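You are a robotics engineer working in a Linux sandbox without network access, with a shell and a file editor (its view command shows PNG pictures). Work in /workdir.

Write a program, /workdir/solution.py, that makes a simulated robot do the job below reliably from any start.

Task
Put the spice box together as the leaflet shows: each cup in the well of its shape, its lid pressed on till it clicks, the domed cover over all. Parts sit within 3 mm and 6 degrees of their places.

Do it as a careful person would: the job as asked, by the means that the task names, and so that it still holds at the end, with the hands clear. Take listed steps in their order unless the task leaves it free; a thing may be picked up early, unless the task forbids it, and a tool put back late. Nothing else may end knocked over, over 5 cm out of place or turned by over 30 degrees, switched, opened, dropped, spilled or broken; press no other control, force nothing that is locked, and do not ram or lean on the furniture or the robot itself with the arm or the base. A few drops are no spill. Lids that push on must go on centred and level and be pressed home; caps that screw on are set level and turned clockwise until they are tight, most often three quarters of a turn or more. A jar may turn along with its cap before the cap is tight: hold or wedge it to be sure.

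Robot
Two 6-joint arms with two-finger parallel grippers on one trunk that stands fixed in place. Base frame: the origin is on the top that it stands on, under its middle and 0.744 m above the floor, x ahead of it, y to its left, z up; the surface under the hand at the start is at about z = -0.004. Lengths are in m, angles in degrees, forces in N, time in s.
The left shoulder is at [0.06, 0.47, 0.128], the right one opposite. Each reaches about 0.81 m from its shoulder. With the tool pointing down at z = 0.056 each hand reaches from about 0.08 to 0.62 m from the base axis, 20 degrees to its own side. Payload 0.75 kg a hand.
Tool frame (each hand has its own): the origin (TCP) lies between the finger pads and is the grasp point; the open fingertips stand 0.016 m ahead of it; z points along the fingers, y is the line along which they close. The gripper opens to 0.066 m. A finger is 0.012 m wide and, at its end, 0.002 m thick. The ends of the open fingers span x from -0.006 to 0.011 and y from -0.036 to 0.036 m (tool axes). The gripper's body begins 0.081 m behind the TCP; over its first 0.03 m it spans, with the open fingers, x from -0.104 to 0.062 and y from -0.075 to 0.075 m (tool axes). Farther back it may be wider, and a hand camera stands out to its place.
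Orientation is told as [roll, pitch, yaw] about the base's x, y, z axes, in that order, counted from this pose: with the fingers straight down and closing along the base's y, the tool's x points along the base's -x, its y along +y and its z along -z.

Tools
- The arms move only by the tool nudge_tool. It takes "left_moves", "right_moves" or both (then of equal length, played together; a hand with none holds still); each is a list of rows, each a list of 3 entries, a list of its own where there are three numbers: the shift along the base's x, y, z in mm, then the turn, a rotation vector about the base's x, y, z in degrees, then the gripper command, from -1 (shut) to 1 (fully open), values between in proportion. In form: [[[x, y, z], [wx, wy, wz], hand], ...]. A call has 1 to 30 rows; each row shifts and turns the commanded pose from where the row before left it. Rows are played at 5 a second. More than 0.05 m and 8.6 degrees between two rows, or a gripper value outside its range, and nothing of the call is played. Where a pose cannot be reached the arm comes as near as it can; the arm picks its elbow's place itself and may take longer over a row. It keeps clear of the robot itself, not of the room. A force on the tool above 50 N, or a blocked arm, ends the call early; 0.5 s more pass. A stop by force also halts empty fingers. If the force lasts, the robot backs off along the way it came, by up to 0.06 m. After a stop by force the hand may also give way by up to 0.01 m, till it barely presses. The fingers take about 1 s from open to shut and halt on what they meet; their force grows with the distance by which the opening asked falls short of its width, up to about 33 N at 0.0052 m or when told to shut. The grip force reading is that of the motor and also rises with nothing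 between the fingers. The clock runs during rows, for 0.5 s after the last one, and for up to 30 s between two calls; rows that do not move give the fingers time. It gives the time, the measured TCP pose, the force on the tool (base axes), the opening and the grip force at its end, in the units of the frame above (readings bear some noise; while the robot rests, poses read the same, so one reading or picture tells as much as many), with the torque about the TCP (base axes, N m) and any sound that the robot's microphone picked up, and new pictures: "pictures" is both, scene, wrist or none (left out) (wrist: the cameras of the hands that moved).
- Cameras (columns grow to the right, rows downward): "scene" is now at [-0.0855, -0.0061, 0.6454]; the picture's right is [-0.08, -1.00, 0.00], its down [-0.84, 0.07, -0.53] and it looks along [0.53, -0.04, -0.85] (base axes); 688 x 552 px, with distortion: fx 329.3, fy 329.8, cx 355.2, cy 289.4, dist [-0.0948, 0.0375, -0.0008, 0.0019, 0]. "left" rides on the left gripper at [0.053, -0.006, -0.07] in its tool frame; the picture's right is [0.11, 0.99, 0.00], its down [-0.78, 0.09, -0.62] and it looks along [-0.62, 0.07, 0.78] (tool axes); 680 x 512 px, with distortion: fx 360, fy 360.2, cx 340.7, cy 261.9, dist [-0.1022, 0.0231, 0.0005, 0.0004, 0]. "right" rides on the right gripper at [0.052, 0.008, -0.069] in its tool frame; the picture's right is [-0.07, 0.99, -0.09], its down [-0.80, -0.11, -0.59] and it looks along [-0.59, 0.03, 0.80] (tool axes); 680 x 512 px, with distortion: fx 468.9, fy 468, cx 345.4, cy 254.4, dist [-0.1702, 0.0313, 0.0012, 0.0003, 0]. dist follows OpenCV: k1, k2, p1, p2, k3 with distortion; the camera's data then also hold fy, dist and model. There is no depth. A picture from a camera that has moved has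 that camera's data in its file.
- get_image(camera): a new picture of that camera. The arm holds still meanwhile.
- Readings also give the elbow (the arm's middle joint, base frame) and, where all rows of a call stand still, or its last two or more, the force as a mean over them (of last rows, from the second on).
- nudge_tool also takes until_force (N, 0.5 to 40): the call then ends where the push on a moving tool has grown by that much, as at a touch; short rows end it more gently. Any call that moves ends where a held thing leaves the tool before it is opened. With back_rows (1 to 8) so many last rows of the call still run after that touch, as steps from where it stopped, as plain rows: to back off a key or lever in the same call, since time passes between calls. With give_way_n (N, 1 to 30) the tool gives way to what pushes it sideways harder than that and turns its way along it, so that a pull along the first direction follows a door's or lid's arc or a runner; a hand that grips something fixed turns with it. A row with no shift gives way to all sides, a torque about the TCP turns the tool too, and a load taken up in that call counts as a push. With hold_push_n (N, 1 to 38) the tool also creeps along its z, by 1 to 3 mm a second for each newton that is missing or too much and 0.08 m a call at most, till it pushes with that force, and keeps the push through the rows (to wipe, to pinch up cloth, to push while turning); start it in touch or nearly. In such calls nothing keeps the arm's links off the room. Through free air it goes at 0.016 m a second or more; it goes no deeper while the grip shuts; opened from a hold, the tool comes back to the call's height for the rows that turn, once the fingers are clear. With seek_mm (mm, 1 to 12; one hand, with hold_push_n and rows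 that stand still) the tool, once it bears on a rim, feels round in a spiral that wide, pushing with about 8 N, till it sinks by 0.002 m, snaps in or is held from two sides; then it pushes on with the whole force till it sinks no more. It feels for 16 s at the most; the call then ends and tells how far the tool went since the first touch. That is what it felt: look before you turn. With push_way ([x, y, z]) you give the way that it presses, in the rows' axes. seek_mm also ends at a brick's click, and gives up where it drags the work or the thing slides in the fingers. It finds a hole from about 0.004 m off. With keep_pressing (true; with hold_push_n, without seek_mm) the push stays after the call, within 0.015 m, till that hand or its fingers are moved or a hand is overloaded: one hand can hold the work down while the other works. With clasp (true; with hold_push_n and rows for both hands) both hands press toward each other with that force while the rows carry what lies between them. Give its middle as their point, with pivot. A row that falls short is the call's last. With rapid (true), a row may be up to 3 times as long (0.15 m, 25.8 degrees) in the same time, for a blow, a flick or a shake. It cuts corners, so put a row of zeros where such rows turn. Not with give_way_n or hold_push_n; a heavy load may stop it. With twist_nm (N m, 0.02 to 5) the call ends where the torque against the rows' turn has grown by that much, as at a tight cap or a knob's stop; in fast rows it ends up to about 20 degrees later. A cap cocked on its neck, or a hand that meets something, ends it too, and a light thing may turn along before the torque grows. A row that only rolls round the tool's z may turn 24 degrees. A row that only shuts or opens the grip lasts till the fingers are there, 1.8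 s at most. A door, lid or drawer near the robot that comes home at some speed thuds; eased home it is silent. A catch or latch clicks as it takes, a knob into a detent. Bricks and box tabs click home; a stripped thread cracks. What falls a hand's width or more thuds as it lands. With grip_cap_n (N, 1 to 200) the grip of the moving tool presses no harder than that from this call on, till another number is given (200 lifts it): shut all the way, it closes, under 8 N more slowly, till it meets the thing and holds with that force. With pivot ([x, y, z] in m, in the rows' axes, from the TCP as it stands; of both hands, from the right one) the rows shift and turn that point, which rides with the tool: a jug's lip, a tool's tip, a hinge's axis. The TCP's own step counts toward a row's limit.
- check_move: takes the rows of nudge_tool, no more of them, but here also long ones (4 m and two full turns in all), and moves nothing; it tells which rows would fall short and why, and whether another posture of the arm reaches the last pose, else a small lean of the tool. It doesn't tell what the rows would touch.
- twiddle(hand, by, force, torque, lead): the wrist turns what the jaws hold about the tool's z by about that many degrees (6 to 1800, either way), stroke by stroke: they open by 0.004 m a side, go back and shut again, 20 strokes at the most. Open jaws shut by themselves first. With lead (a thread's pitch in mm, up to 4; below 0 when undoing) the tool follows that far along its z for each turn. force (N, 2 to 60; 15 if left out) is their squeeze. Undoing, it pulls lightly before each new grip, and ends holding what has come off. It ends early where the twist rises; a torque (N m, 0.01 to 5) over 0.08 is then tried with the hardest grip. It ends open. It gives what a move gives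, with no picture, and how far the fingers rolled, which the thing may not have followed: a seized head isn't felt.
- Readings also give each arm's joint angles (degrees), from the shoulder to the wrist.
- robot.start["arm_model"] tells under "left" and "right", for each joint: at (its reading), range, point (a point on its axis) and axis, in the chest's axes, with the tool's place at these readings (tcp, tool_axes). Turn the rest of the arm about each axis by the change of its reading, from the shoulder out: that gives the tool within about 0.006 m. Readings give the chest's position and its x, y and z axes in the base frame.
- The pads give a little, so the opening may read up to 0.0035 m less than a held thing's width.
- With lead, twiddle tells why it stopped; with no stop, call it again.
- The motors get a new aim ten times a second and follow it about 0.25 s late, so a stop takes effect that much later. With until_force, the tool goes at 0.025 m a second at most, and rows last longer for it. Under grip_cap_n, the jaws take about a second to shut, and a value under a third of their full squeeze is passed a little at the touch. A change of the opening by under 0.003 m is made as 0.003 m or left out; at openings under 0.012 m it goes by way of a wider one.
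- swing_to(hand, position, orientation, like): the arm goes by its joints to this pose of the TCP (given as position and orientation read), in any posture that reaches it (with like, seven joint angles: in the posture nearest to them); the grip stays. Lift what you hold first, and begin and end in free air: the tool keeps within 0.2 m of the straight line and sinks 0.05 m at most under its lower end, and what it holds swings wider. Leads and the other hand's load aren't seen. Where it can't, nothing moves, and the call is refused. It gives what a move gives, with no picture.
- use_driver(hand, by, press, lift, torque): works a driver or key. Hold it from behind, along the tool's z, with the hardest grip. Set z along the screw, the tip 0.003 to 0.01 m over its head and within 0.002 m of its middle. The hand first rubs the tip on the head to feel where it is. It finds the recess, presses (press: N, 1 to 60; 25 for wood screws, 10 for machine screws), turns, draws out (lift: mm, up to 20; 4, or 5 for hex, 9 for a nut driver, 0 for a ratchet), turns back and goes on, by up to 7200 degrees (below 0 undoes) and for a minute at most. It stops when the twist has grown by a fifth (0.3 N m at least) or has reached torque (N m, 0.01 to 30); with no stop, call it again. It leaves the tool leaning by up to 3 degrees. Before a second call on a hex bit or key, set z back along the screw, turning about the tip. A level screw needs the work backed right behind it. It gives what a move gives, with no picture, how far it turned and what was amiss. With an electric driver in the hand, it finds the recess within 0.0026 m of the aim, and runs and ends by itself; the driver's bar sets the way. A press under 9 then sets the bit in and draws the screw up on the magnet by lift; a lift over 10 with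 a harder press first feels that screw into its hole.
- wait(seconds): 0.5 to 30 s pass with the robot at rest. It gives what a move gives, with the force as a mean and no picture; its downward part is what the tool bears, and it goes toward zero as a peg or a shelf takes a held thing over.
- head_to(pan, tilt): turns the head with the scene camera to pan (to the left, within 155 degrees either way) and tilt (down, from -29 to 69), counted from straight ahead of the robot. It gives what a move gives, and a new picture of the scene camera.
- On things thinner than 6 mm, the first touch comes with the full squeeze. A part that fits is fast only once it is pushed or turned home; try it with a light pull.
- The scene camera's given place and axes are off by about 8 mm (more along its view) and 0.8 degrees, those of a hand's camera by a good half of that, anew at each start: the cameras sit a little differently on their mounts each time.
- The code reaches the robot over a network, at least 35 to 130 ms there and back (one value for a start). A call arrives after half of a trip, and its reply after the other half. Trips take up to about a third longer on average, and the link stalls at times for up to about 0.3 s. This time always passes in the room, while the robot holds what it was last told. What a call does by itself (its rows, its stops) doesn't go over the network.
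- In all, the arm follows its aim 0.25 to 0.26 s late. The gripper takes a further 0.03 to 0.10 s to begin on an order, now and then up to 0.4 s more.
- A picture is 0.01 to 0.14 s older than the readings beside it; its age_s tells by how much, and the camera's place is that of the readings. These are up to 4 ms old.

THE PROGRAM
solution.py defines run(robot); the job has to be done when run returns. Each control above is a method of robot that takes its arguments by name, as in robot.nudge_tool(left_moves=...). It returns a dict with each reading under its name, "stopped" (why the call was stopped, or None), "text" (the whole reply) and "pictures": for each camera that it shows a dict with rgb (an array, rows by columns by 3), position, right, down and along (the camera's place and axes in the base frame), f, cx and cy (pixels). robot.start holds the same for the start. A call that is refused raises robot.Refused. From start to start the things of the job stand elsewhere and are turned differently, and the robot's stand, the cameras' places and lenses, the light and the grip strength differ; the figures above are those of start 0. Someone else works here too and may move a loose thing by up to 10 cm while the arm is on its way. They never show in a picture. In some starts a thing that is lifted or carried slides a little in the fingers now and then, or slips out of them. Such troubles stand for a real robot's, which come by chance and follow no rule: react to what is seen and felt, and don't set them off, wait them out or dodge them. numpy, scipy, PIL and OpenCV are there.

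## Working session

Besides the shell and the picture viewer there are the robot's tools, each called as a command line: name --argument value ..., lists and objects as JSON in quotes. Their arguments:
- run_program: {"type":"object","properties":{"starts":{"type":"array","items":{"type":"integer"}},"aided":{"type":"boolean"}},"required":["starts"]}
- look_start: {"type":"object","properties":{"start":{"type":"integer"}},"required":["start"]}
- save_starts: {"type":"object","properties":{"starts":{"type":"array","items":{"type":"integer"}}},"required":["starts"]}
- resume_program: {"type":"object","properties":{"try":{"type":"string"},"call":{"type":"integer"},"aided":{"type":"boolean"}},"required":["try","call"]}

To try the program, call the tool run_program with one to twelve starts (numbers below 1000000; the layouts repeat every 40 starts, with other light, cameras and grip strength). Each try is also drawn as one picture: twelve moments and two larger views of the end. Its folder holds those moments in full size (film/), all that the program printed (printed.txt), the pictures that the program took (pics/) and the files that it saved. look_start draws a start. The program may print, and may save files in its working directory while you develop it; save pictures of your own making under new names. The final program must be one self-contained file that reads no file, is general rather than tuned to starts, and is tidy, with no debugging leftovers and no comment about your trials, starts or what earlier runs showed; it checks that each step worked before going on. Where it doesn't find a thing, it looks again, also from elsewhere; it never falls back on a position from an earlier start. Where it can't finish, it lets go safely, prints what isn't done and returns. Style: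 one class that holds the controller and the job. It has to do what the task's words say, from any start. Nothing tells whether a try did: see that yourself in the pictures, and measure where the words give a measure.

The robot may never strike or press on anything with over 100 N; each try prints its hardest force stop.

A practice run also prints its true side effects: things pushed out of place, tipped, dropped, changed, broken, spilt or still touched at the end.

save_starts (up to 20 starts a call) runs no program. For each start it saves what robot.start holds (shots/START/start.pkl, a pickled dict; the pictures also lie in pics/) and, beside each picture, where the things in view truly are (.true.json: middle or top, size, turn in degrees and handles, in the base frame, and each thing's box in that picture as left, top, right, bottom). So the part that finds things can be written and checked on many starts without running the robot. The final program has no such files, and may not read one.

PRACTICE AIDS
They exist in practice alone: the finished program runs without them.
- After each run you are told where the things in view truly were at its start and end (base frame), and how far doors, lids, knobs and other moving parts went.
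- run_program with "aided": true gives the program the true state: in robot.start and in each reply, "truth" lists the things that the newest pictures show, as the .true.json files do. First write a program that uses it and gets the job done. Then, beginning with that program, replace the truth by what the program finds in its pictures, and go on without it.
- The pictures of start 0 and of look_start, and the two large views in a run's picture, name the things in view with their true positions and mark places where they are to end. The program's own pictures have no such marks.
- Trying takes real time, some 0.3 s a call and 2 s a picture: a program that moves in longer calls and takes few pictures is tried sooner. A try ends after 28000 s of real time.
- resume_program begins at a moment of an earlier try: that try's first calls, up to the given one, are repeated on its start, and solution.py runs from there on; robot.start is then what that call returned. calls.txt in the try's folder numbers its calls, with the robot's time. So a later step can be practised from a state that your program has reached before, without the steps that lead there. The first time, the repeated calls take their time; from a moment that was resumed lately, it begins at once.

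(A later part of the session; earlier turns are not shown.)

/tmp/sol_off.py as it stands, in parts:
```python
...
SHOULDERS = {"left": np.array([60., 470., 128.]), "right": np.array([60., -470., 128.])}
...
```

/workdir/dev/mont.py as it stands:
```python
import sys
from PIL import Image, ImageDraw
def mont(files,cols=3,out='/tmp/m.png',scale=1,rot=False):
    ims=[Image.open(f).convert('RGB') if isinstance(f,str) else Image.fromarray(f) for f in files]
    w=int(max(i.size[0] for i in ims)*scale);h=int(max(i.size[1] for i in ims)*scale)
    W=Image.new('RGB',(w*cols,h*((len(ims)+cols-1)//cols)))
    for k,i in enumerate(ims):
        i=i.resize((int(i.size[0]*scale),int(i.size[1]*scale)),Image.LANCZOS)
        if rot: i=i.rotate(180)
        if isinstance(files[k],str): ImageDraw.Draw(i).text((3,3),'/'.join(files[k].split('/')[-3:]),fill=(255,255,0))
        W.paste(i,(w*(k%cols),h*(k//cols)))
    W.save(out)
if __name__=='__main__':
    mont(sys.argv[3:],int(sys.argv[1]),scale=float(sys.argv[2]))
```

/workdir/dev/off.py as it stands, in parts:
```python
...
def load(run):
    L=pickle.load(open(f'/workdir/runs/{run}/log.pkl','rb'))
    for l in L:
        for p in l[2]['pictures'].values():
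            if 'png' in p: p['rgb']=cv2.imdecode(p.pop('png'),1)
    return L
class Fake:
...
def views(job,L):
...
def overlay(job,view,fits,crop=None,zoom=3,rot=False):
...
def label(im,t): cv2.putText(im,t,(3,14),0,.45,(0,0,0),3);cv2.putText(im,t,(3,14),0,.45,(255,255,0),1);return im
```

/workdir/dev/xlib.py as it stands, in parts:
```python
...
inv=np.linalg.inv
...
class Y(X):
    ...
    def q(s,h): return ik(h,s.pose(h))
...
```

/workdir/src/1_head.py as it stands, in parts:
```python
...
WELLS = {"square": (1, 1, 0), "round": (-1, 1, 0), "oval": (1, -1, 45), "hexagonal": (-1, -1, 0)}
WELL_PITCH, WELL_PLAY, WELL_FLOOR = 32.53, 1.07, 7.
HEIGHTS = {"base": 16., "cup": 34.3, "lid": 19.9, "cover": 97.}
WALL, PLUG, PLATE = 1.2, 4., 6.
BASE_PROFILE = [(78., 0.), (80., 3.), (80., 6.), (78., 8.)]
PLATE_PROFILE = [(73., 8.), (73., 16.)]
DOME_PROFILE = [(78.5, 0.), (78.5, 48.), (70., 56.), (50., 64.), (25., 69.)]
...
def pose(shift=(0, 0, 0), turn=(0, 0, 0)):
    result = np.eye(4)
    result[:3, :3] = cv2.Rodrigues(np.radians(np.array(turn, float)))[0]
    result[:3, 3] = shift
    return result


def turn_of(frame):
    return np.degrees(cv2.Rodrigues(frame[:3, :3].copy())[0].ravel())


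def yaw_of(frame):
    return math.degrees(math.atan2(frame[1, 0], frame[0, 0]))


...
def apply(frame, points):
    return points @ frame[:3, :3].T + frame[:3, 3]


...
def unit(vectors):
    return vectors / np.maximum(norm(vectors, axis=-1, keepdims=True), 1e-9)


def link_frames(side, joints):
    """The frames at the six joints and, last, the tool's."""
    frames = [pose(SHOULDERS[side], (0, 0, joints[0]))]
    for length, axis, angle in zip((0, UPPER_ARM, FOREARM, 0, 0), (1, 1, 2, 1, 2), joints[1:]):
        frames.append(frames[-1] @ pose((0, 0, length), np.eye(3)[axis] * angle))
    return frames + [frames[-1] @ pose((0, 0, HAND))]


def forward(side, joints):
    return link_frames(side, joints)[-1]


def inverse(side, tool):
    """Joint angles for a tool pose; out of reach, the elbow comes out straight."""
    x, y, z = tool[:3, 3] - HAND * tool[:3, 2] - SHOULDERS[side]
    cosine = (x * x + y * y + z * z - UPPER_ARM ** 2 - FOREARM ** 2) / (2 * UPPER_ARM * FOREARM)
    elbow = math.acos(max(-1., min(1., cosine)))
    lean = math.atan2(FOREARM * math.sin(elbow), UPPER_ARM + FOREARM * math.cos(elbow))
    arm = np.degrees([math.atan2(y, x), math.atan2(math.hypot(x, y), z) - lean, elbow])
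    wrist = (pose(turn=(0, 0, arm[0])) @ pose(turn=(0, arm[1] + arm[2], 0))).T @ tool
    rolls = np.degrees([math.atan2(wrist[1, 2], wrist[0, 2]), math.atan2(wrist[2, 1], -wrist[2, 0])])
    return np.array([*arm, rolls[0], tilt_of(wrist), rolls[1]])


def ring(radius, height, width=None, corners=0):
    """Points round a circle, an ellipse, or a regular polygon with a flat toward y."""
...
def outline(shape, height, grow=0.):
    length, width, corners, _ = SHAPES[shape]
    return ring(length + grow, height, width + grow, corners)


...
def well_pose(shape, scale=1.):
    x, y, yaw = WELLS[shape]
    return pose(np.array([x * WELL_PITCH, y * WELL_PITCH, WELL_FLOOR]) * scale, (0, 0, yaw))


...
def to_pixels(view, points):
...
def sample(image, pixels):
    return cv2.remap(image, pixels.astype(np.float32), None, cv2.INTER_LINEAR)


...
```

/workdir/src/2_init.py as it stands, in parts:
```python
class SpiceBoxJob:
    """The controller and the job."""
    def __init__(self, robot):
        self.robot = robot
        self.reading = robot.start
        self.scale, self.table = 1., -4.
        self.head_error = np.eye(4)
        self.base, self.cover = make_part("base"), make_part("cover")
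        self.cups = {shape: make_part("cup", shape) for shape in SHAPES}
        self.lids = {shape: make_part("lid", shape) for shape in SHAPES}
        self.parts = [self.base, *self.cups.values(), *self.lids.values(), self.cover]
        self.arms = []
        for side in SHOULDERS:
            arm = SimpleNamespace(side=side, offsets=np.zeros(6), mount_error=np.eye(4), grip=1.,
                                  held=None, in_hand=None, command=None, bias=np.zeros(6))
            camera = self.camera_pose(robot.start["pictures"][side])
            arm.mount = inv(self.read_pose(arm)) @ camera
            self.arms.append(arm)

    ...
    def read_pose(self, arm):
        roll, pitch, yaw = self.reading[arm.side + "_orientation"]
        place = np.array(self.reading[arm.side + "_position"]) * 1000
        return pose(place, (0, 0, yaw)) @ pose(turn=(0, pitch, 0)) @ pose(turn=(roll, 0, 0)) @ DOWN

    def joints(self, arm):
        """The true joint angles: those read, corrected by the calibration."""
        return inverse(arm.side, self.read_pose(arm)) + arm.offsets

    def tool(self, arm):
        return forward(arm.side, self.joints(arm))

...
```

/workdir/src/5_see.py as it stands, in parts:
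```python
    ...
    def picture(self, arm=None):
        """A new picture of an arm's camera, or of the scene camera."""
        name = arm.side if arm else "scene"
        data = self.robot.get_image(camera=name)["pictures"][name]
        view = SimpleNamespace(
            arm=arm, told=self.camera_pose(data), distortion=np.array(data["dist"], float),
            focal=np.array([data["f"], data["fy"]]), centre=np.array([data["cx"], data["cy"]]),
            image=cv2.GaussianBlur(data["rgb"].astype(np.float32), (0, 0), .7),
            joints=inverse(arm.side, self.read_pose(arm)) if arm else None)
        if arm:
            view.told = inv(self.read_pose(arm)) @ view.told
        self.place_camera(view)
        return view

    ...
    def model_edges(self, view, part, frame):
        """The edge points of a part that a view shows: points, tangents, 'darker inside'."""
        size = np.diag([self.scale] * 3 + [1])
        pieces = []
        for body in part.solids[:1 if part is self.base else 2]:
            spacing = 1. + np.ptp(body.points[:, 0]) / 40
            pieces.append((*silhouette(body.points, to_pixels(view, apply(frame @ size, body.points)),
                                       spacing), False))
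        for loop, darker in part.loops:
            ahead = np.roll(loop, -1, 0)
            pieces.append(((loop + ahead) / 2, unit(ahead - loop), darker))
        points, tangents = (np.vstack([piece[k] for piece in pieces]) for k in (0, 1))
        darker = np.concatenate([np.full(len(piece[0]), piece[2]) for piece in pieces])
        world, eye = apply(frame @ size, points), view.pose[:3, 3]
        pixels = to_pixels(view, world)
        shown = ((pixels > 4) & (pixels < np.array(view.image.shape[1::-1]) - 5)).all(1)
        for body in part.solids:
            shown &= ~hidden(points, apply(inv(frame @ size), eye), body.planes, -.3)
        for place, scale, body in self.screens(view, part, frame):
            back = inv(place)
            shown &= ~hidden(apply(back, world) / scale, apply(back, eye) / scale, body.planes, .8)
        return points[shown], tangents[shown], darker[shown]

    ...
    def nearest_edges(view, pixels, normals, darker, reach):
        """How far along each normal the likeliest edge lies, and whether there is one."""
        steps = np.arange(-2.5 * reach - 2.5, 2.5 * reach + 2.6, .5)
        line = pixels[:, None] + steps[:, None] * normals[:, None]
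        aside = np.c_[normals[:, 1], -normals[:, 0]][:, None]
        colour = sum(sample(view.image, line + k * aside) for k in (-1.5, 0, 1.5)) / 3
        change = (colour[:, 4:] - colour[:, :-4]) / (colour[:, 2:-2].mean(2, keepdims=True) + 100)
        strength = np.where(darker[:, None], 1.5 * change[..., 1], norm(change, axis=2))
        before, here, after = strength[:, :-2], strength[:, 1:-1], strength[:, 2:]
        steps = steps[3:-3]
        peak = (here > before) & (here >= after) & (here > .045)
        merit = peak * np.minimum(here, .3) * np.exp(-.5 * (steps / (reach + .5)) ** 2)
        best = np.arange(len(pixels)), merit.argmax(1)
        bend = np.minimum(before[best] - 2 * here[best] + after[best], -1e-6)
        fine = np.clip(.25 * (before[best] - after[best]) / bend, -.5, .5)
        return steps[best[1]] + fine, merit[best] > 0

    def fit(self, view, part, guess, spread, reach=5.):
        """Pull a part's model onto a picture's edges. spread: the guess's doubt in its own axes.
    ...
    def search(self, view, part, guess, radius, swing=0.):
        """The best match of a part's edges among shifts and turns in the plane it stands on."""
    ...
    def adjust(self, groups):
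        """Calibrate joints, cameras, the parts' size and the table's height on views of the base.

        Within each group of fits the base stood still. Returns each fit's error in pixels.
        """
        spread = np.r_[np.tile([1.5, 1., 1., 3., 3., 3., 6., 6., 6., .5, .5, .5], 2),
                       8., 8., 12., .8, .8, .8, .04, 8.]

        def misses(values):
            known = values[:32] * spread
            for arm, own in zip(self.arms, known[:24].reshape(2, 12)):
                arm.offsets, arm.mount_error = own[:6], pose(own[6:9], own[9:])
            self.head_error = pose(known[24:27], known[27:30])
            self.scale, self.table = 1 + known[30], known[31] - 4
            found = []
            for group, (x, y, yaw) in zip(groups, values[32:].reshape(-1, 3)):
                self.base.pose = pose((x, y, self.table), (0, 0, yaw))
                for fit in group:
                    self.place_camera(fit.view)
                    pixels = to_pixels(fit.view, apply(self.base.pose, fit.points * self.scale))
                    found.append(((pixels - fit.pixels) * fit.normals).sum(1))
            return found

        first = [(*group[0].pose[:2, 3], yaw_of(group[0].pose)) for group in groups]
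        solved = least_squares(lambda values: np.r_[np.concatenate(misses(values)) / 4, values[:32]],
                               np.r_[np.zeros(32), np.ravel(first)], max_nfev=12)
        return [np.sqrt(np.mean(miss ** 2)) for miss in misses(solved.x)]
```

View /tmp/m.png

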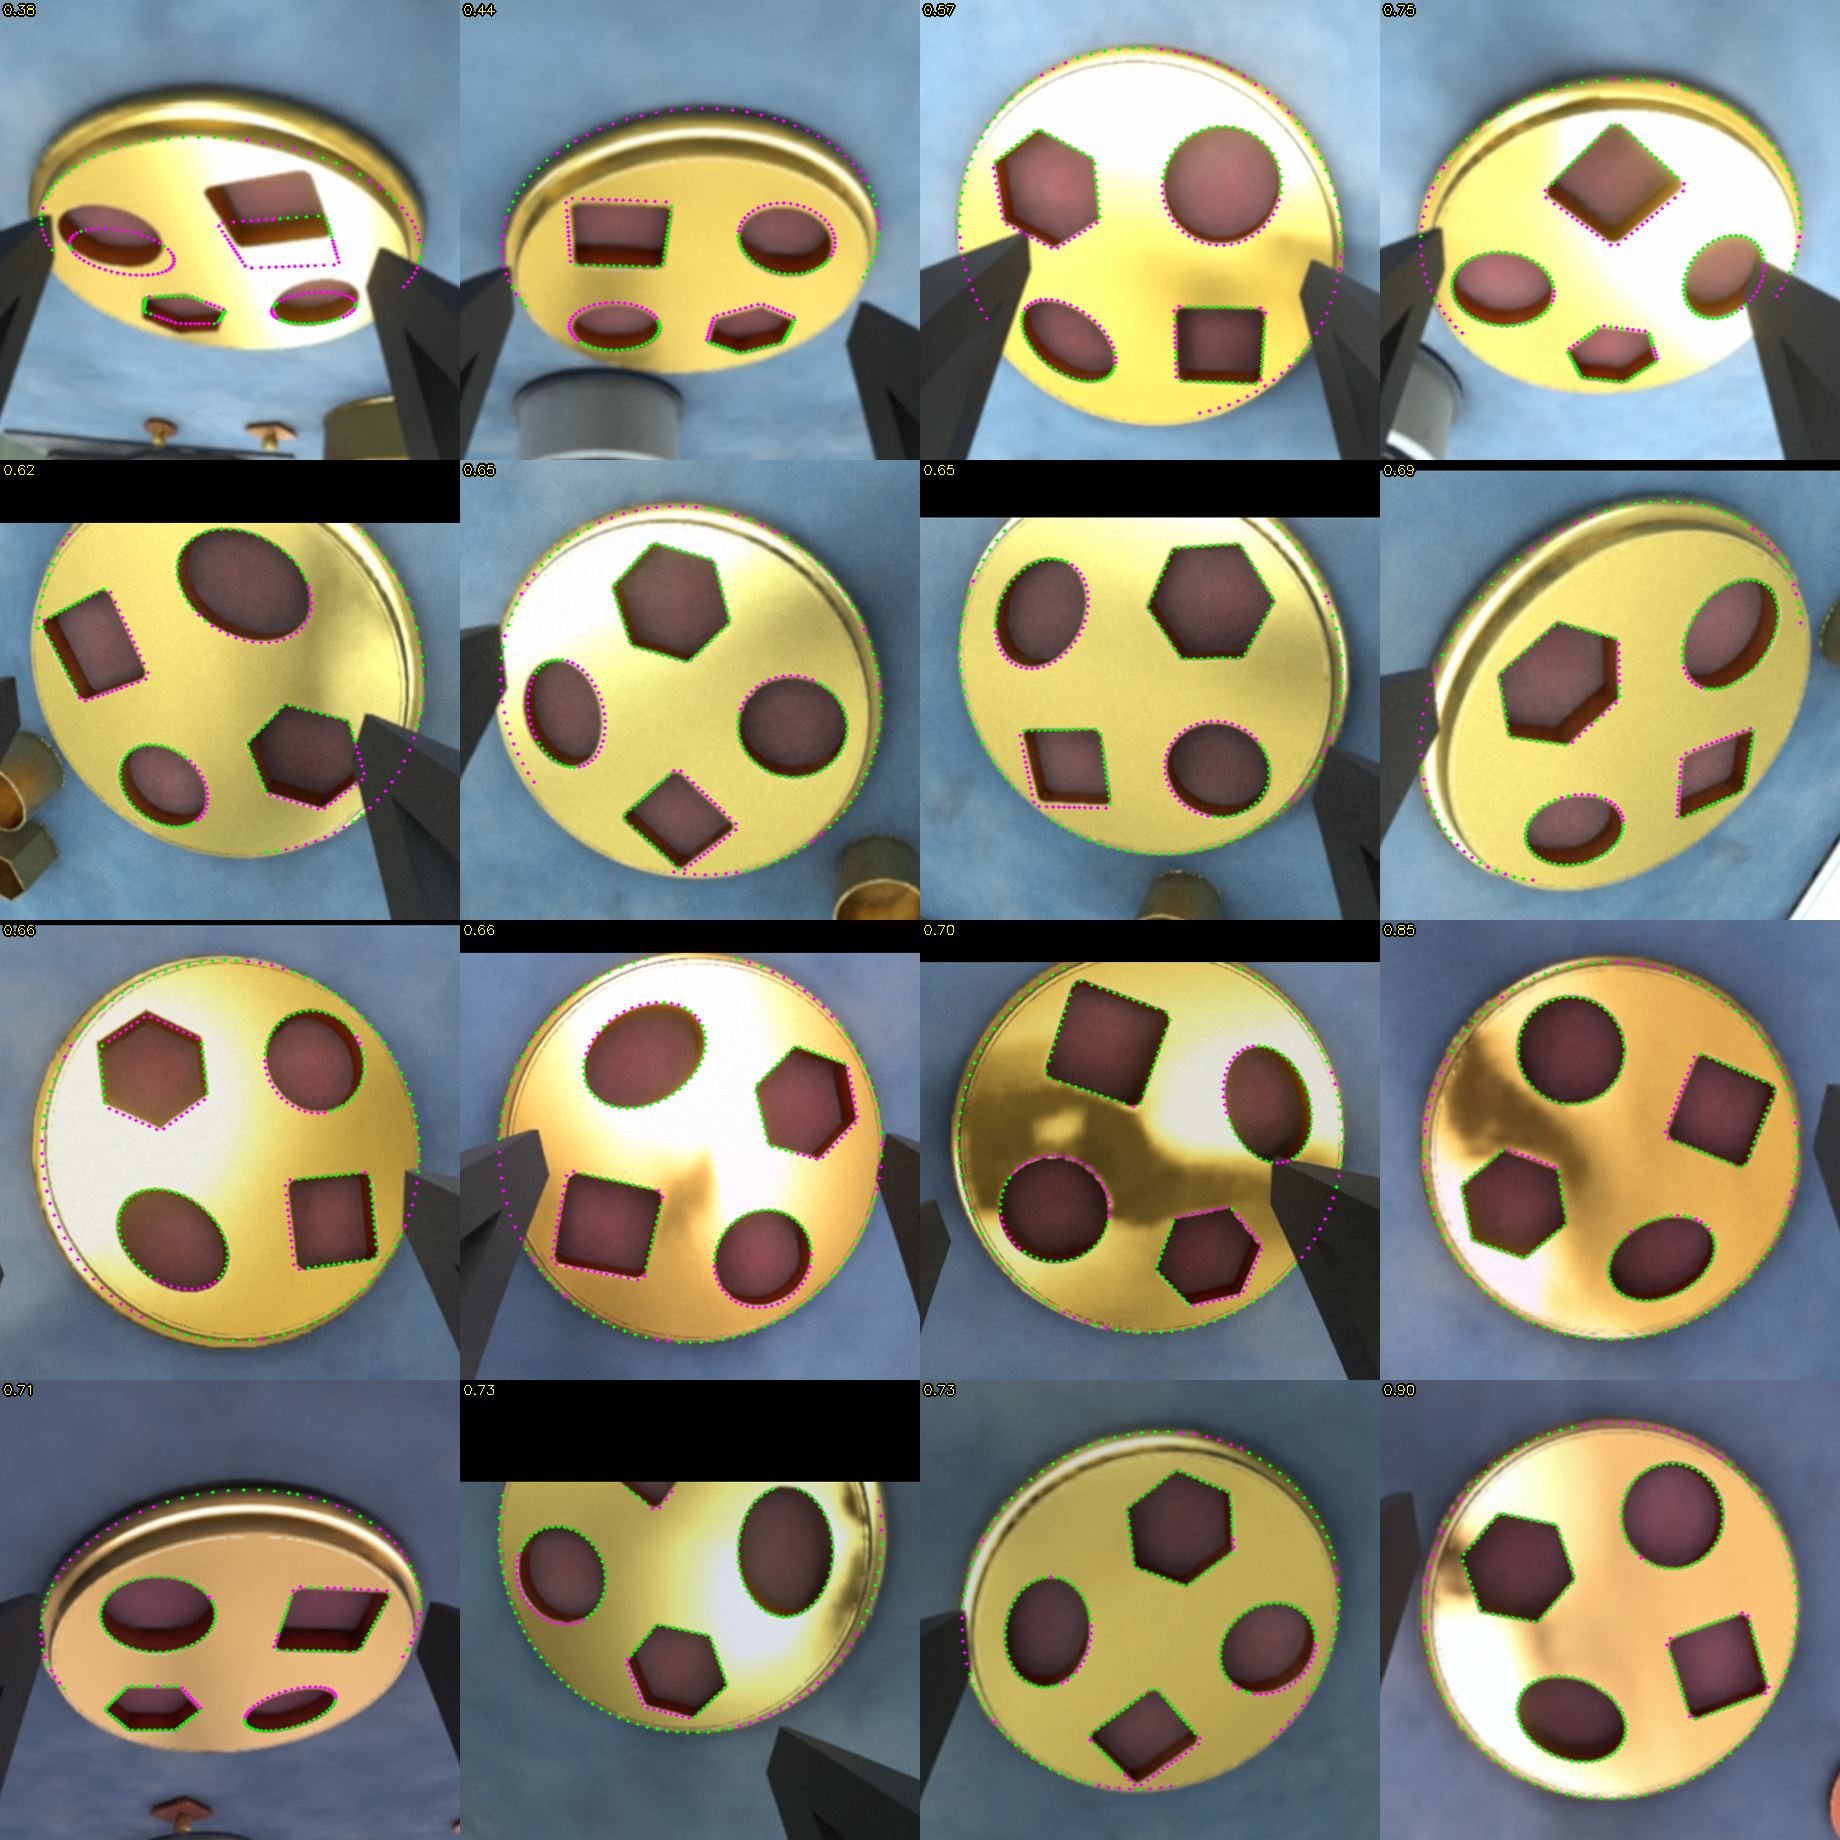

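```bash
cd /workdir/src; python3 - <<'E'
s=open('5_see.py').read()
s=s.replace("(colour[:, 2:-2].mean(2, keepdims=True) + 100)","(colour.mean((1, 2), keepdims=True) + 100)")
s=s.replace("for body in part.solids[:1 if part is self.base else 2]:","for body in part.solids[:0 if part is self.base else 2]:")
open('5_see.py','w').write(s)
E
cd ../dev; cat > c2.py <<'E'
from off import *
cal={};allF={}
for s in (0,1,6,12):
    L=load(f'003_start{s}');job=SpiceBoxJob(Fake(L[0][2]));V=[]
    print({t['name'][:12]:t['size'] for t in L[0][2]['truth']})
    for i,tag,v,T in views(job,L):
        B=T['spice box base'];v.reading=job.reading
        g=job.search(v,job.base,B,40,6);f=job.fit(v,job.base,g,(20,20,15,6,6,6),10 if v.arm else 3)
        V.append(f)
    print(s,np.sort([f.quality for f in V])[:12])
    F=[f for f in V if f.quality>.6 and f.count>80]
    e=job.adjust([F]);print(np.percentile(e,[10,50,90,100]))
    for a in job.arms: print(a.offsets,a.mount_error[:3,3],turn_of(a.mount_error))
    print(job.scale,job.table,job.base.pose[:3,3],yaw_of(job.base.pose),B[:3,3],yaw_of(B))
    A=[];b=[]
    for f in F:
        if not f.view.arm: continue
        g=job.fit(f.view,job.base,job.base.pose,(20,20,15,6,6,6),2)
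        m=((g.pixels-to_pixels(f.view,apply(g.pose,g.points*job.scale)))*g.normals).sum(1)
        w=(g.points[:,0]>0)*2+(g.points[:,1]>0);z=f.view.focal[0]/norm(apply(g.pose,g.points)-f.view.pose[:3,3],axis=1)
        A.append(np.c_[np.eye(4)[w]*z[:,None],z*0+1]);b.append(m)
    print('grow,bias',np.linalg.lstsq(np.vstack(A),np.concatenate(b),rcond=None)[0],np.concatenate(b).mean())
    cal[s]=([(a.offsets,a.mount_error) for a in job.arms],job.head_error,job.scale,job.table,job.base.pose)
pickle.dump(cal,open('cal2.pkl','wb'))
E
python3 c2.py
```

```text
{'spice box ba': [0.156, 0.156, 0.016], 'round spice ': [0.039, 0.039, 0.033], 'square spice': [0.033, 0.033, 0.033], 'hexagonal sp': [0.042, 0.036, 0.033], 'oval spice c': [0.044, 0.031, 0.033], 'domed cover': [0.154, 0.154, 0.095], 'round copper': [0.039, 0.039, 0.019], 'square coppe': [0.033, 0.033, 0.019], 'hexagonal co': [0.042, 0.036, 0.019], 'oval copper ': [0.044, 0.031, 0.019], 'leaflet': [0.413, 0.19, 0.261]}
0 [0.36 0.88 0.9  0.92 0.93 0.93 0.93 0.93 0.94 0.94 0.94 0.94]
[0.56 0.67 0.76 1.07]
[ 1.37 -0.61  0.22 -2.53  0.29 -1.35] [ -2.75  -1.19 -12.19] [-0.13  0.2   0.13]
[ 0.6  -0.07 -0.03 -0.9  -1.74  0.57] [-3.71  4.33  1.22] [-0.42  0.09  0.08]
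0.9619046070135449 -5.259113989192276 [158.76  -7.33  -5.26] 12.82685526123311 [155.  -7.  -4.] 12.0
grow,bias [ 0.01  0.    0.01  0.   -0.45] -0.4381989804848612
{'spice box ba': [0.16, 0.16, 0.016], 'round spice ': [0.04, 0.04, 0.034], 'square spice': [0.034, 0.034, 0.034], 'hexagonal sp': [0.043, 0.037, 0.034], 'oval spice c': [0.045, 0.031, 0.034], 'domed cover': [0.157, 0.157, 0.097], 'round copper': [0.04, 0.04, 0.02], 'square coppe': [0.034, 0.034, 0.02], 'hexagonal co': [0.043, 0.037, 0.02], 'oval copper ': [0.045, 0.031, 0.02], 'leaflet': [0.424, 0.194, 0.268]}
1 [0.85 0.86 0.91 0.91 0.94 0.95 0.95 0.95 0.96 0.96 0.96 0.96]
[0.51 0.65 0.74 0.94]
[-1.5  -0.    0.09  5.01  0.56 -1.83] [3.44 4.26 3.68] [0.23 0.41 0.18]
[-0.18 -0.12 -0.19  1.75  0.04 -5.  ] [-1.92 -0.24  0.02] [-0.11  0.04 -0.17]
0.9918536926676733 -5.484019278746727 [328.76 -57.38  -5.48] -81.38523680894203 [331. -61.  -6.] -82.0
grow,bias [-0.03 -0.03 -0.07 -0.07 -0.32] -0.4078950900098594
{'spice box ba': [0.158, 0.158, 0.016], 'round spice ': [0.04, 0.04, 0.034], 'square spice': [0.034, 0.034, 0.034], 'hexagonal sp': [0.042, 0.037, 0.034], 'oval spice c': [0.044, 0.031, 0.034], 'domed cover': [0.156, 0.156, 0.096], 'round copper': [0.04, 0.04, 0.02], 'square coppe': [0.034, 0.034, 0.02], 'hexagonal co': [0.042, 0.037, 0.02], 'oval copper ': [0.044, 0.031, 0.02], 'leaflet': [0.425, 0.195, 0.268]}
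6 [0.9  0.91 0.91 0.92 0.94 0.95 0.95 0.95 0.95 0.95 0.95 0.96]
[0.46 0.61 0.95 1.79]
[ 1.39 -0.09  0.21 -2.57  0.14  0.9 ] [1.61 5.31 8.29] [0.39 0.14 0.13]
[ 0.79  0.34  0.07 -1.35 -2.31 -1.94] [3.21 5.42 9.02] [-0.03  0.25  0.06]
0.9776165554475429 -2.7751644606008323 [234.63   5.96  -2.78] -34.093561083774816 [232.   6.  -2.] -35.0
grow,bias [-0.04 -0.02 -0.03 -0.06 -0.28] -0.3450337962587092
{'spice box ba': [0.159, 0.159, 0.016], 'round spice ': [0.04, 0.04, 0.034], 'square spice': [0.034, 0.034, 0.034], 'hexagonal sp': [0.043, 0.037, 0.034], 'oval spice c': [0.044, 0.031, 0.034], 'domed cover': [0.156, 0.156, 0.097], 'round copper': [0.04, 0.04, 0.02], 'square coppe': [0.034, 0.034, 0.02], 'hexagonal co': [0.043, 0.037, 0.02], 'oval copper ': [0.044, 0.031, 0.02], 'leaflet': [0.389, 0.178, 0.246]}
12 [0.91 0.92 0.93 0.93 0.95 0.96 0.96 0.96 0.96 0.96 0.96 0.97]
[0.45 0.55 0.65 1.02]
[ 0.88 -0.13  0.46 -0.68  1.94 -0.82] [-0.95 -0.24 -0.95] [ 0.53 -0.12 -0.13]
[ 0.86  0.22 -0.52 -0.76 -0.09  1.76] [-2.31  2.4  -4.58] [-0.24 -0.12  0.  ]
0.9834305240572149 -1.7158900640128172 [295.04  52.47  -1.72] -82.37541052296133 [298.  51.  -2.] -83.0
grow,bias [ 0.01 -0.   -0.02 -0.03 -0.34] -0.3544866991964937
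```

```bash
cd /workdir/dev; cat > c3.py <<'E'
from off import *
import os
def grav(q):
    s=lambda a:np.sin(np.radians(a));c=lambda a:np.cos(np.radians(a))
    f=q[1]+q[2];zr=s(f)*c(q[4])+c(f)*s(q[4])*c(q[3])
    return np.array([0,s(q[1])*1.0+s(f)*.6+zr*.2,s(f)+zr*.3,-s(f)*s(q[4])*s(q[3]),c(f)*s(q[4])+s(f)*c(q[4])*c(q[3]),0])
if not os.path.exists('fits.pkl'):
  D={}
  for s in (0,1,6,12):
    L=load(f'003_start{s}');job=SpiceBoxJob(Fake(L[0][2]));V=[]
    for i,tag,v,T in views(job,L):
        if not v.arm: continue
        B=T['spice box base']
        g=job.search(v,job.base,B,40,6);f=job.fit(v,job.base,g,(20,20,15,6,6,6),10);v.image=None
        v.side=v.arm.side;v.arm=None;v.cmd=inverse(v.side,L[i][3][v.side])
        if f.quality>.8 and f.count>100: f.part=None;f.pixels=f.pixels+.38*f.normals;V.append(f)
    D[s]=V,B
  pickle.dump(D,open('fits.pkl','wb'))
D=pickle.load(open('fits.pkl','rb'))
base=np.r_[1.5,1,1,3,3,3,6,6,6,.5,.5,.5]
for name,ext in (('plain',np.zeros(24)),('sag',np.r_[np.ones(6),np.zeros(18)]),('gain',np.r_[np.zeros(6),np.ones(6)*.01,np.zeros(12)]),('backl',np.r_[np.zeros(12),np.ones(6)*.2,np.zeros(6)]),('tilt',np.r_[np.zeros(18),0,0,0,1,1,0]),('sag+backl',np.r_[np.ones(6),np.zeros(6),np.ones(6)*.2,np.zeros(6)])):
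  print(name)
  for s,(V,B) in D.items():
    for h in SHOULDERS:
        F=[f for f in V if f.view.side==h];sp=np.r_[base,ext];act=np.nonzero(sp)[0]
        def res(x):
            k=np.zeros(36);k[act]=x[5:];k*=sp;T=B@pose(x[:3],(0,0,x[3]));out=[]
            for f in F:
                v=f.view;q=v.joints;S=pose(SHOULDERS[h])
                v.pose=S@pose(k[30:33],k[33:36])@inv(S)@forward(h,q+k[:6]+k[12:18]*grav(q)+k[18:24]*q+k[24:30]*np.tanh((v.cmd-q-off)/.2))@v.told@pose(k[6:9],k[9:12])
                out.append(((to_pixels(v,apply(T,f.points*(1+x[4]/100)))-f.pixels)*f.normals).sum(1))
            return np.r_[np.concatenate(out)/4,x[5:]]
        off=np.mean([f.view.cmd-f.view.joints for f in F],0)
        r=least_squares(res,np.zeros(5+len(act)));print(' ',s,h[0],'rms %.3f'%(4*r.fun[:-len(act)].std()),r.x[:5],(r.x[5:]*sp[act])[12:])
E
python3 c3.py
```

```text
plain
  0 l rms 0.337 [-8.06 -1.53 -1.78 -0.3  -3.31] []
  0 r rms 0.380 [ 8.18 -2.89 -0.35  0.07 -3.52] []
  1 l rms 0.407 [-9.39 12.77  0.87  1.97 -0.78] []
  1 r rms 0.361 [-4.73 -3.01 -0.72  0.95 -0.39] []
  6 l rms 0.568 [-4.86 -8.26 -1.65 -0.57 -1.94] []
  6 r rms 0.527 [ 8.8   3.27 -0.38  0.24 -2.22] []
  12 l rms 0.384 [ 0.83 -9.64 -0.59 -0.34 -1.11] []
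  12 r rms 0.345 [ 2.7   4.6   1.11 -0.2  -1.41] []
sag
  0 l rms 0.319 [-8.27 -1.65 -0.68 -0.35 -3.25] [-0.   -0.03 -0.38 -0.06 -0.04  0.  ]
  0 r rms 0.368 [ 8.25 -2.8   0.54  0.09 -3.49] [ 0.   -0.06 -0.36 -0.14 -0.02  0.  ]
  1 l rms 0.385 [-9.06 12.9  -0.56  1.97 -0.69] [ 0.   -0.15 -0.13  0.09  0.09  0.  ]
  1 r rms 0.349 [-5.08 -2.69 -0.6   0.93 -0.26] [-0.   -0.08 -0.4  -0.1   0.09  0.  ]
  6 l rms 0.560 [-5.11 -8.09 -1.74 -0.54 -2.12] [-0.    0.11  0.37  0.04 -0.07  0.  ]
  6 r rms 0.506 [ 8.79  3.7  -2.42  0.23 -2.26] [-0.   -0.08  0.5   0.15  0.08  0.  ]
  12 l rms 0.344 [ 0.85 -9.67  0.17 -0.27 -0.93] [ 0.   -0.   -0.59 -0.06  0.08  0.  ]
  12 r rms 0.343 [ 2.69  4.6   0.95 -0.19 -1.42] [ 0.    0.03 -0.04  0.04  0.08  0.  ]
gain
  0 l rms 0.328 [-6.89 -2.76 -1.93 -0.18 -3.26] [-0.  0.  0. -0.  0. -0.]
  0 r rms 0.360 [ 8.95 -2.28 -0.32 -0.01 -3.27] [-0.  0.  0.  0.  0.  0.]
  1 l rms 0.376 [-10.15  14.3    0.89   2.09  -1.12] [-0. -0. -0. -0. -0. -0.]
  1 r rms 0.349 [-5.19 -2.1  -1.26  0.89 -0.25] [-0. -0.  0.  0.  0.  0.]
  6 l rms 0.556 [-2.91 -7.05 -1.86 -0.32 -2.1 ] [-0. -0. -0. -0. -0.  0.]
  6 r rms 0.512 [ 7.94  3.13 -1.03  0.35 -2.2 ] [ 0. -0. -0. -0. -0. -0.]
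  12 l rms 0.352 [ 1.1  -7.71 -0.65 -0.1  -1.03] [-0. -0.  0. -0.  0. -0.]
  12 r rms 0.341 [ 2.77  3.86  1.51 -0.13 -1.43] [ 0.  0. -0.  0. -0. -0.]
backl
  0 l rms 0.331 [-8.03 -1.52 -1.7  -0.28 -3.37] [-0.   -0.01 -0.01  0.01 -0.01  0.02]
  0 r rms 0.378 [ 8.22 -2.89 -0.44  0.06 -3.52] [-0.    0.    0.   -0.01 -0.   -0.  ]
  1 l rms 0.388 [-9.48 12.85  0.83  2.01 -0.81] [-0.01 -0.01 -0.02 -0.03 -0.01 -0.04]
  1 r rms 0.348 [-4.74 -3.04 -0.91  0.95 -0.34] [ 0.    0.01 -0.01 -0.02 -0.03 -0.01]
  6 l rms 0.525 [-5.01 -8.06 -1.09 -0.65 -2.06] [-0.   -0.04 -0.05  0.02 -0.05 -0.  ]
  6 r rms 0.491 [ 8.88  3.16 -0.52  0.19 -2.13] [ 0.    0.03  0.02 -0.02 -0.02 -0.01]
  12 l rms 0.352 [ 0.84 -9.66 -0.86 -0.35 -0.99] [-0.02  0.01 -0.01 -0.01  0.   -0.03]
  12 r rms 0.324 [ 2.72  4.57  1.   -0.18 -1.41] [0.01 0.   0.01 0.01 0.01 0.1 ]
tilt
  0 l rms 0.290 [-9.02 -1.75 -1.02 -0.32 -3.16] [-0.24  0.46]
  0 r rms 0.373 [ 8.01 -2.62  0.15  0.07 -3.48] [0.16 0.11]
  1 l rms 0.388 [-9.78 12.84 -0.18  1.96 -0.7 ] [0.49 0.14]
  1 r rms 0.355 [-4.82 -2.64 -0.04  0.95 -0.43] [ 0.19 -0.24]
  6 l rms 0.565 [-4.59 -8.27 -1.08 -0.56 -1.98] [-0.22 -0.15]
  6 r rms 0.477 [ 9.68  2.96 -1.99  0.21 -2.33] [-0.73 -0.18]
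  12 l rms 0.377 [ 0.85 -9.31 -0.29 -0.31 -1.13] [-0.05 -0.21]
  12 r rms 0.333 [ 2.51  4.23  1.17 -0.2  -1.39] [0.09 0.21]
sag+backl
  0 l rms 0.313 [-8.29 -1.32 -0.72 -0.32 -3.37] [-0.    0.02 -0.28  0.01 -0.09 -0.   -0.01  0.01  0.    0.   -0.01  0.02]
  0 r rms 0.364 [ 8.31 -2.8   0.72  0.07 -3.49] [ 0.   -0.06 -0.42 -0.16 -0.02  0.    0.    0.    0.01 -0.01  0.   -0.  ]
  1 l rms 0.368 [-9.01 13.04 -0.43  2.01 -0.7 ] [-0.   -0.15 -0.15  0.07  0.12 -0.   -0.01 -0.01 -0.01 -0.03 -0.   -0.03]
  1 r rms 0.338 [-5.12 -2.66 -0.72  0.94 -0.24] [ 0.   -0.08 -0.36 -0.11  0.1   0.    0.   -0.   -0.01 -0.02 -0.03 -0.01]
  6 l rms 0.508 [-5.69 -7.51 -0.09 -0.6  -2.28] [ 0.    0.17  0.47 -0.04 -0.31  0.   -0.   -0.03 -0.04  0.03 -0.06 -0.  ]
  6 r rms 0.470 [ 8.94  3.16 -2.05  0.18 -2.19] [-0.    0.03  0.62  0.16  0.01  0.    0.    0.03  0.02 -0.02 -0.02  0.01]
  12 l rms 0.325 [ 0.78 -9.73  0.23 -0.31 -0.87] [ 0.    0.02 -0.54 -0.06  0.03 -0.   -0.02 -0.   -0.    0.    0.01 -0.03]
  12 r rms 0.322 [ 2.61  4.65  0.85 -0.18 -1.44] [ 0.    0.    0.08 -0.01  0.03  0.    0.01  0.01  0.01  0.01  0.01  0.1 ]
```

```bash
cd /workdir/src; python3 - <<'E'
import re
s=open('1_head.py').read()
s=s.replace("32.53, 1.07, 7.","32.3, .93, 7.")
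s=s.replace('def link_frames(side, joints):','def link_frames(shoulder, joints):').replace('pose(SHOULDERS[side], (0, 0, joints[0]))','pose(shoulder, (0, 0, joints[0]))')
s=s.replace('def forward(side, joints):\n    return link_frames(side, joints)','def forward(shoulder, joints):\n    return link_frames(shoulder, joints)').replace('def inverse(side, tool)','def inverse(shoulder, tool)').replace('tool[:3, 2] - SHOULDERS[side]','tool[:3, 2] - shoulder')
open('1_head.py','w').write(s)
s=open('2_init.py').read()
s=s.replace('''        for side in SHOULDERS:
            arm = SimpleNamespace(side=side, offsets=np.zeros(6), mount_error=np.eye(4), grip=1.,
                                  held=None, in_hand=None, command=None, bias=np.zeros(6))''','''        for side, shoulder in SHOULDERS.items():
            arm = SimpleNamespace(side=side, shoulder=shoulder, offsets=np.zeros(6),
                                  mount_error=np.eye(4), grip=1., held=None, in_hand=None,
                                  command=None, bias=np.zeros(6))''')
s=s.replace('inverse(arm.side, self.read_pose(arm))','inverse(SHOULDERS[arm.side], self.read_pose(arm))').replace('forward(arm.side,','forward(arm.shoulder,')
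open('2_init.py','w').write(s)
s=open('5_see.py').read()
s=s.replace('joints=inverse(arm.side, self.read_pose(arm)) if','joints=self.joints(arm) - arm.offsets if').replace('forward(arm.side,','forward(arm.shoulder,')
s=s.replace("6., 6., 6., .5, .5, .5], 2)","6., 6., 6., .4, .4, .4, 2., 2., 2.], 2)").replace("known[:24].reshape(2, 12)","known[:30].reshape(2, 15)").replace("pose(own[6:9], own[9:])\n","pose(own[6:9], own[9:12])\n                arm.shoulder = SHOULDERS[arm.side] + own[12:]\n")
s=s.replace("pose(known[24:27], known[27:30])","pose(known[30:33], known[33:36])").replace("1 + known[30], known[31] - 4","1 + known[36], known[37] - 4").replace("values[:32]","values[:38]").replace("values[32:]","values[38:]").replace("np.zeros(32)","np.zeros(38)")
s=s.replace("        return steps[best[1]] + fine, merit[best] > 0","        bloom = np.clip(change[:, 1:-1].mean(2)[best] * 1.5, -.4, .4)  # bright spills into dark\n        return steps[best[1]] + fine + bloom, merit[best] > 0")
open('5_see.py','w').write(s)
E
cd ../dev; sed -i 's/^    print({t/    0 and print({t/; s/turn_of(a.mount_error))/turn_of(a.mount_error),a.shoulder)/' c2.py; python3 c2.py
cat >> off.py <<'E'
def setcal(job,s):
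    c=pickle.load(open('/workdir/dev/cal2.pkl','rb'))[s]
    for a,(o,m,sh) in zip(job.arms,c[0]): a.offsets,a.mount_error,a.shoulder=o,m,sh
    job.head_error,job.scale,job.table,job.base.pose=c[1:]
def profile(job,items,rr,zz,shape=None,res=.25,zoom=6):
    """items: (view, pose). returns picture of blue share and edge energy over (r,z)"""
    R,Z=np.meshgrid(np.arange(*rr,res),np.arange(zz[1],zz[0],-res));blue=R*0;en=R*0;cnt=R*0+1e-6
    for v,T in items:
        im=v.image;w=(im[...,2]-im[...,0])/(im.sum(2)+20);bl=(w>.02).astype(np.float32)
        gx,gy=cv2.Sobel(im,-1,1,0,scale=.125),cv2.Sobel(im,-1,0,1,scale=.125)
        if shape: o=outline(shape,0);d=outline(shape,0,1.)-o
        else: d=ring(1,0);o=d*0
        for k in range(48):
            P=o[k]+R[...,None]*d[k]+Z[...,None]*[0,0,1];P2=o[k-1]+R[...,None]*d[k-1]+Z[...,None]*[0,0,1]
            u=to_pixels(v,apply(T,P*job.scale));t=unit(to_pixels(v,apply(T,P2*job.scale))-u)
            ok=((u>2)&(u<[678,510])).all(2)
            g=norm(sample(gx,u)*t[...,1:]-sample(gy,u)*t[...,:1],axis=2)
            blue+=ok*sample(bl,u);en+=ok*g/(g+25);cnt+=ok
    out=[]
    for a in (np.sqrt(blue/cnt),en/cnt):
        a=(a-a.min())/np.ptp(a);im=cv2.resize(cv2.applyColorMap((a*255).astype(np.uint8),cv2.COLORMAP_TURBO)[...,::-1],None,fx=zoom,fy=zoom,interpolation=cv2.INTER_NEAREST)
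        st=2 if res<.3 else 5
        for r in range(int(np.ceil(rr[0]/st))*st,int(rr[1]),st):
            x=int((r-rr[0])/res*zoom+zoom/2);im[::3,x]=255;cv2.putText(im,str(r),(x+1,10),0,.35,(255,255,255))
        for z in range(int(zz[0]//st)*st+st,int(zz[1]),st):
            y=int((zz[1]-z)/res*zoom+zoom/2);im[y,::3]=255;cv2.putText(im,str(z),(1,y-1),0,.35,(255,255,255))
        out.append(im)
    return out
E
sed -i 's/(a.offsets,a.mount_error) for/(a.offsets,a.mount_error,a.shoulder) for/' c2.py; python3 c2.py >/dev/null
cat > c4.py <<'E'
from off import *
ims=[]
for s in (0,12):
    L=load(f'003_start{s}');job=SpiceBoxJob(Fake(L[0][2]));setcal(job,s);I=[]
    for i,tag,v,T in views(job,L):
        f=job.fit(v,job.base,job.base.pose,(1,1,1,.3,.3,.3),3)
        if v.arm and f.quality>.8: I.append((v,f.pose))
    ims+=profile(job,I,(66,84),(-3,20))
    ims+=profile(job,[(v,T@well_pose('round',job.scale)@pose((0,0,-WELL_FLOOR*job.scale))) for v,T in I],(12,30),(-3,20))[1:]
mont(ims,3)
E
python3 c4.py
```

```text
0 [0.95 0.95 0.96 0.96 0.97 0.97 0.97 0.98 0.98 0.98 0.98 0.98]
[0.31 0.43 0.55 0.65]
[ 1.13 -0.55  0.17 -2.55  0.24 -1.51] [ -2.84  -1.2  -12.06] [-0.11  0.18  0.12] [ 60.13 470.77 128.55]
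[ 0.76 -0.18 -0.04 -0.9  -1.72  0.74] [-3.8   4.36  0.99] [-0.41  0.15  0.1 ] [  59.52 -470.73  127.37]
0.9728165374048008 -5.155523860076987 [156.99  -7.53  -5.16] 12.825339475490189 [155.  -7.  -4.] 12.0
grow,bias [ 0.04  0.03  0.03  0.01 -0.26] -0.2134915590643957
1 [0.95 0.96 0.97 0.97 0.98 0.98 0.98 0.98 0.98 0.98 0.98 0.98]
[0.3  0.4  0.56 0.71]
[-1.36  0.02  0.06  5.02  0.61 -1.77] [3.45 4.36 3.42] [0.22 0.41 0.22] [ 59.74 469.3  127.39]
[-0.31  0.04 -0.2   1.75  0.04 -5.15] [-1.73 -0.14 -0.04] [-0.1  -0.05 -0.16] [  60.17 -469.03  128.79]
1.0015599306437812 -6.00871858590775 [329.74 -57.22  -6.01] -81.37074551546165 [331. -61.  -6.] -82.0
grow,bias [-0.03 -0.04 -0.06 -0.09 -0.07] -0.1675603375728522
6 [0.94 0.95 0.95 0.95 0.95 0.96 0.96 0.97 0.97 0.97 0.97 0.97]
[0.29 0.46 0.85 1.74]
[ 1.42 -0.01  0.2  -2.57  0.14  0.98] [1.59 5.35 8.14] [0.39 0.16 0.14] [ 60.3  469.56 128.61]
[ 0.68  0.28  0.08 -1.36 -2.3  -2.01] [3.27 5.54 8.86] [-0.01  0.22  0.07] [  59.66 -469.91  127.5 ]
0.9880629630147063 -2.9238253497742708 [235.17   5.73  -2.92] -34.138612250409984 [232.   6.  -2.] -35.0
grow,bias [-0.02 -0.02 -0.04 -0.07 -0.01] -0.0846668722110399
12 [0.94 0.94 0.95 0.97 0.97 0.97 0.97 0.97 0.98 0.98 0.98 0.99]
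[0.26 0.37 0.52 0.89]
[ 0.92 -0.02  0.45 -0.68  1.93 -0.77] [-0.98 -0.18 -1.09] [ 0.53 -0.11 -0.1 ] [ 60.35 469.64 128.83]
[ 0.79  0.13 -0.51 -0.78 -0.06  1.77] [-2.36  2.59 -4.73] [-0.21 -0.11 -0.02] [  59.83 -469.77  127.09]
0.9936785587793574 -1.785597763708597 [295.59  52.38  -1.79] -82.4150632768632 [298.  51.  -2.] -83.0
grow,bias [ 0.02  0.01  0.   -0.02 -0.11] -0.10689167071494608
```

View /tmp/m.png

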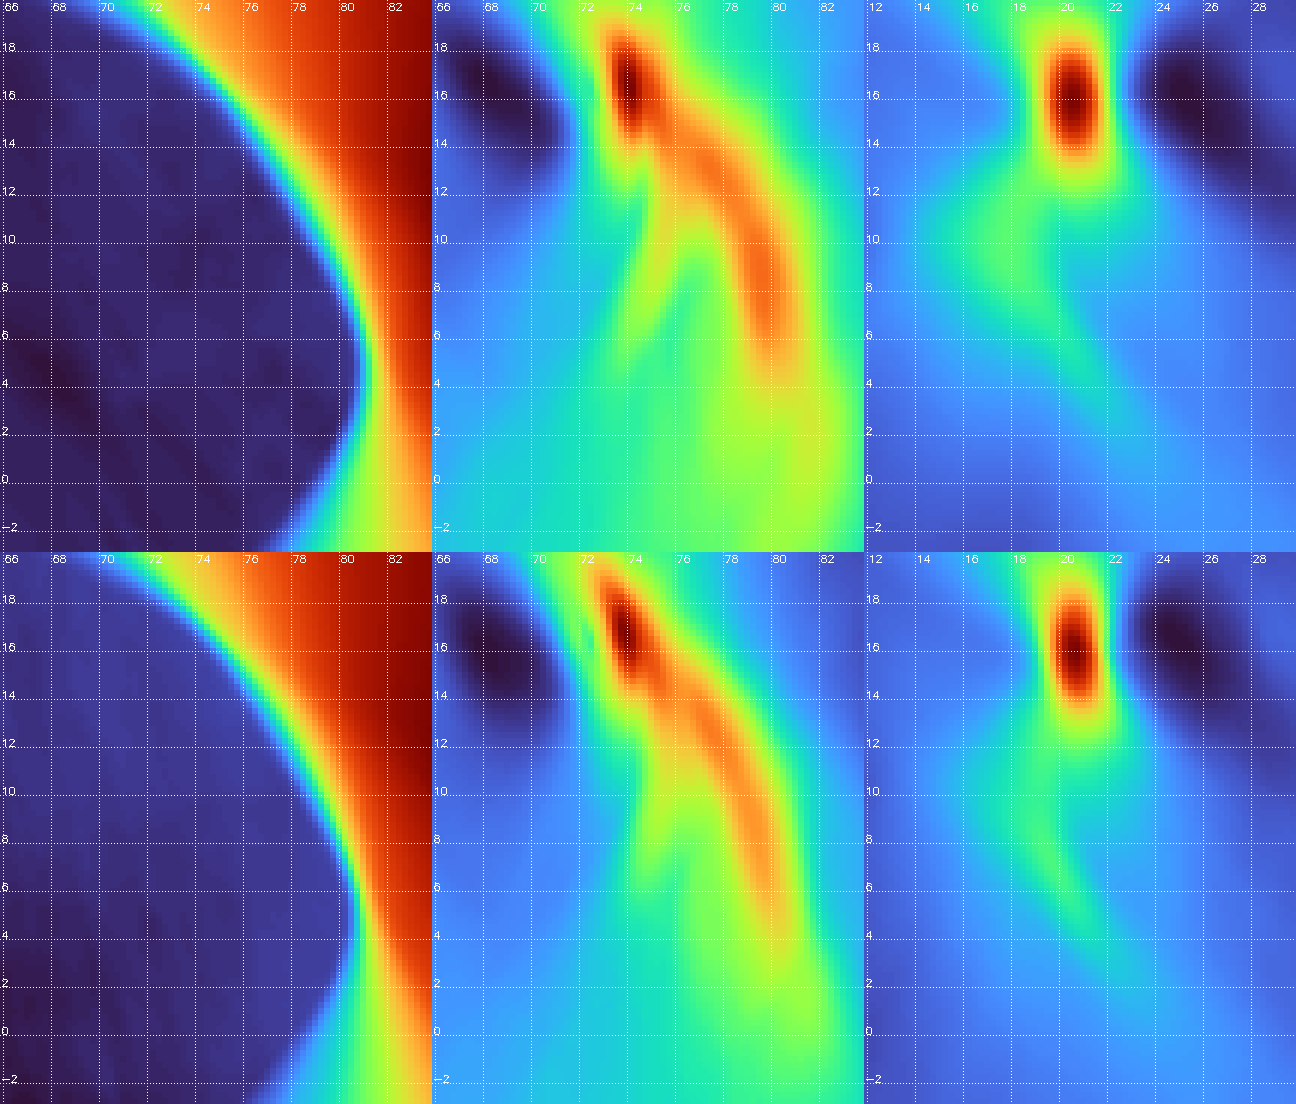

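```bash
cd /workdir/src; python3 - <<'E'
s=open('1_head.py').read()
s=s.replace("32.3, .93, 7.","32.3, .9, 4.").replace("[(78., 0.), (80., 3.), (80., 6.), (78., 8.)]","[(79.5, 0.), (80.3, 2.), (80.3, 6.), (79.5, 7.5)]").replace("[(73., 8.), (73., 16.)]","[(74., 7.), (74., 16.)]")
open('1_head.py','w').write(s)
E
cd ../dev; cat >> off.py <<'E'
def tname(p): return {'base':'spice box base','cover':'domed cover','cup':f'{p.shape} spice cup','lid':f'{p.shape} copper lid'}[p.kind]
E
cat > c5.py <<'E'
from off import *
I={};ims=[]
for r in ('002_start0','004_start0','003_start0'):
    L=load(r);job=SpiceBoxJob(Fake(L[0][2]));setcal(job,0);job.base.pose=None
    for i,tag,v,T in views(job,L):
        if not v.arm: continue
        for p in job.parts[1:]:
            G=T[tname(p)].copy()
            if G[2,3]>0: continue
            G[2,3]=job.table;d=norm(G[:3,3]-v.pose[:3,3])
            if d>(400 if p.kind=='cover' else 190) or len(job.model_edges(v,p,G)[0])<70: continue
            f=job.fit(v,p,job.search(v,p,G,8),(5,5,1,.4,.4,5),3);I.setdefault(p.name,[]).append(f)
    del L
for n,F in I.items():
    print(n,np.array([f.quality for f in F]))
    F.sort(key=lambda f:norm(f.pose[:3,3]-f.view.pose[:3,3]))
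    for f in (F[:1] if n!='cover' else F[::max(1,len(F)//8)][:8]): ims.append(label(overlay(job,f.view,[(f.part,f.pose)],rot=True),'%s %.2f'%(n,f.quality)))
mont(ims,4)
it=lambda n:[(f.view,f.pose) for f in I[n][:14]]
mont(profile(job,it('hexagonal lid'),(-6,5),(-3,10),'hexagonal',zoom=9)+profile(job,it('hexagonal cup'),(-6,5),(27,40),'hexagonal',zoom=9)+profile(job,it('hexagonal lid'),(0,11),(8,23),zoom=8)[1:]+profile(job,it('cover'),(0,90),(-4,104),res=1,zoom=5)+profile(job,it('cover'),(0,20),(76,102),zoom=5)[1:],4,'/tmp/m2.png')
E
python3 c5.py
```

```text
hexagonal cup [0.97 0.95 0.94 0.93 0.99 0.91 0.92 0.86 0.43 0.66 0.56 0.25 0.5  0.35 0.47 0.41 0.47 0.5  0.49 0.53 0.5  0.54 0.47 0.6  0.6  0.58 0.63 0.63 0.57 0.6  0.58]
hexagonal lid [0.77 0.76 0.64 0.76 0.63 0.72 0.71]
cover [0.81 0.75 0.39 0.43 0.58 0.6 ]Traceback (most recent call last):
  File "/workdir/dev/c5.py", line 20, in <module>
    mont(profile(job,it('hexagonal lid'),(-6,5),(-3,10),'hexagonal',zoom=9)+profile(job,it('hexagonal cup'),(-6,5),(27,40),'hexagonal',zoom=9)+profile(job,it('hexagonal lid'),(0,11),(8,23),zoom=8)[1:]+profile(job,it('cover'),(0,90),(-4,104),res=1,zoom=5)+profile(job,it('cover'),(0,20),(76,102),zoom=5)[1:],4,'/tmp/m2.png')
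                                                                                                                                                                                                         ~~~~~~~^^^^^^^^^^^^^^^^^^^^^^^^^^^^^^^^^^^^^^^^^^^^^^
  File "/workdir/dev/off.py", line 56, in profile
    blue+=ok*sample(bl,u);en+=ok*g/(g+25);cnt+=ok
    ^^^^^^^^^^^^^^^^^^^^^
numpy._core._exceptions._UFuncOutputCastingError: Cannot cast ufunc 'add' output from dtype('float64') to dtype('int64') with casting rule 'same_kind'
```

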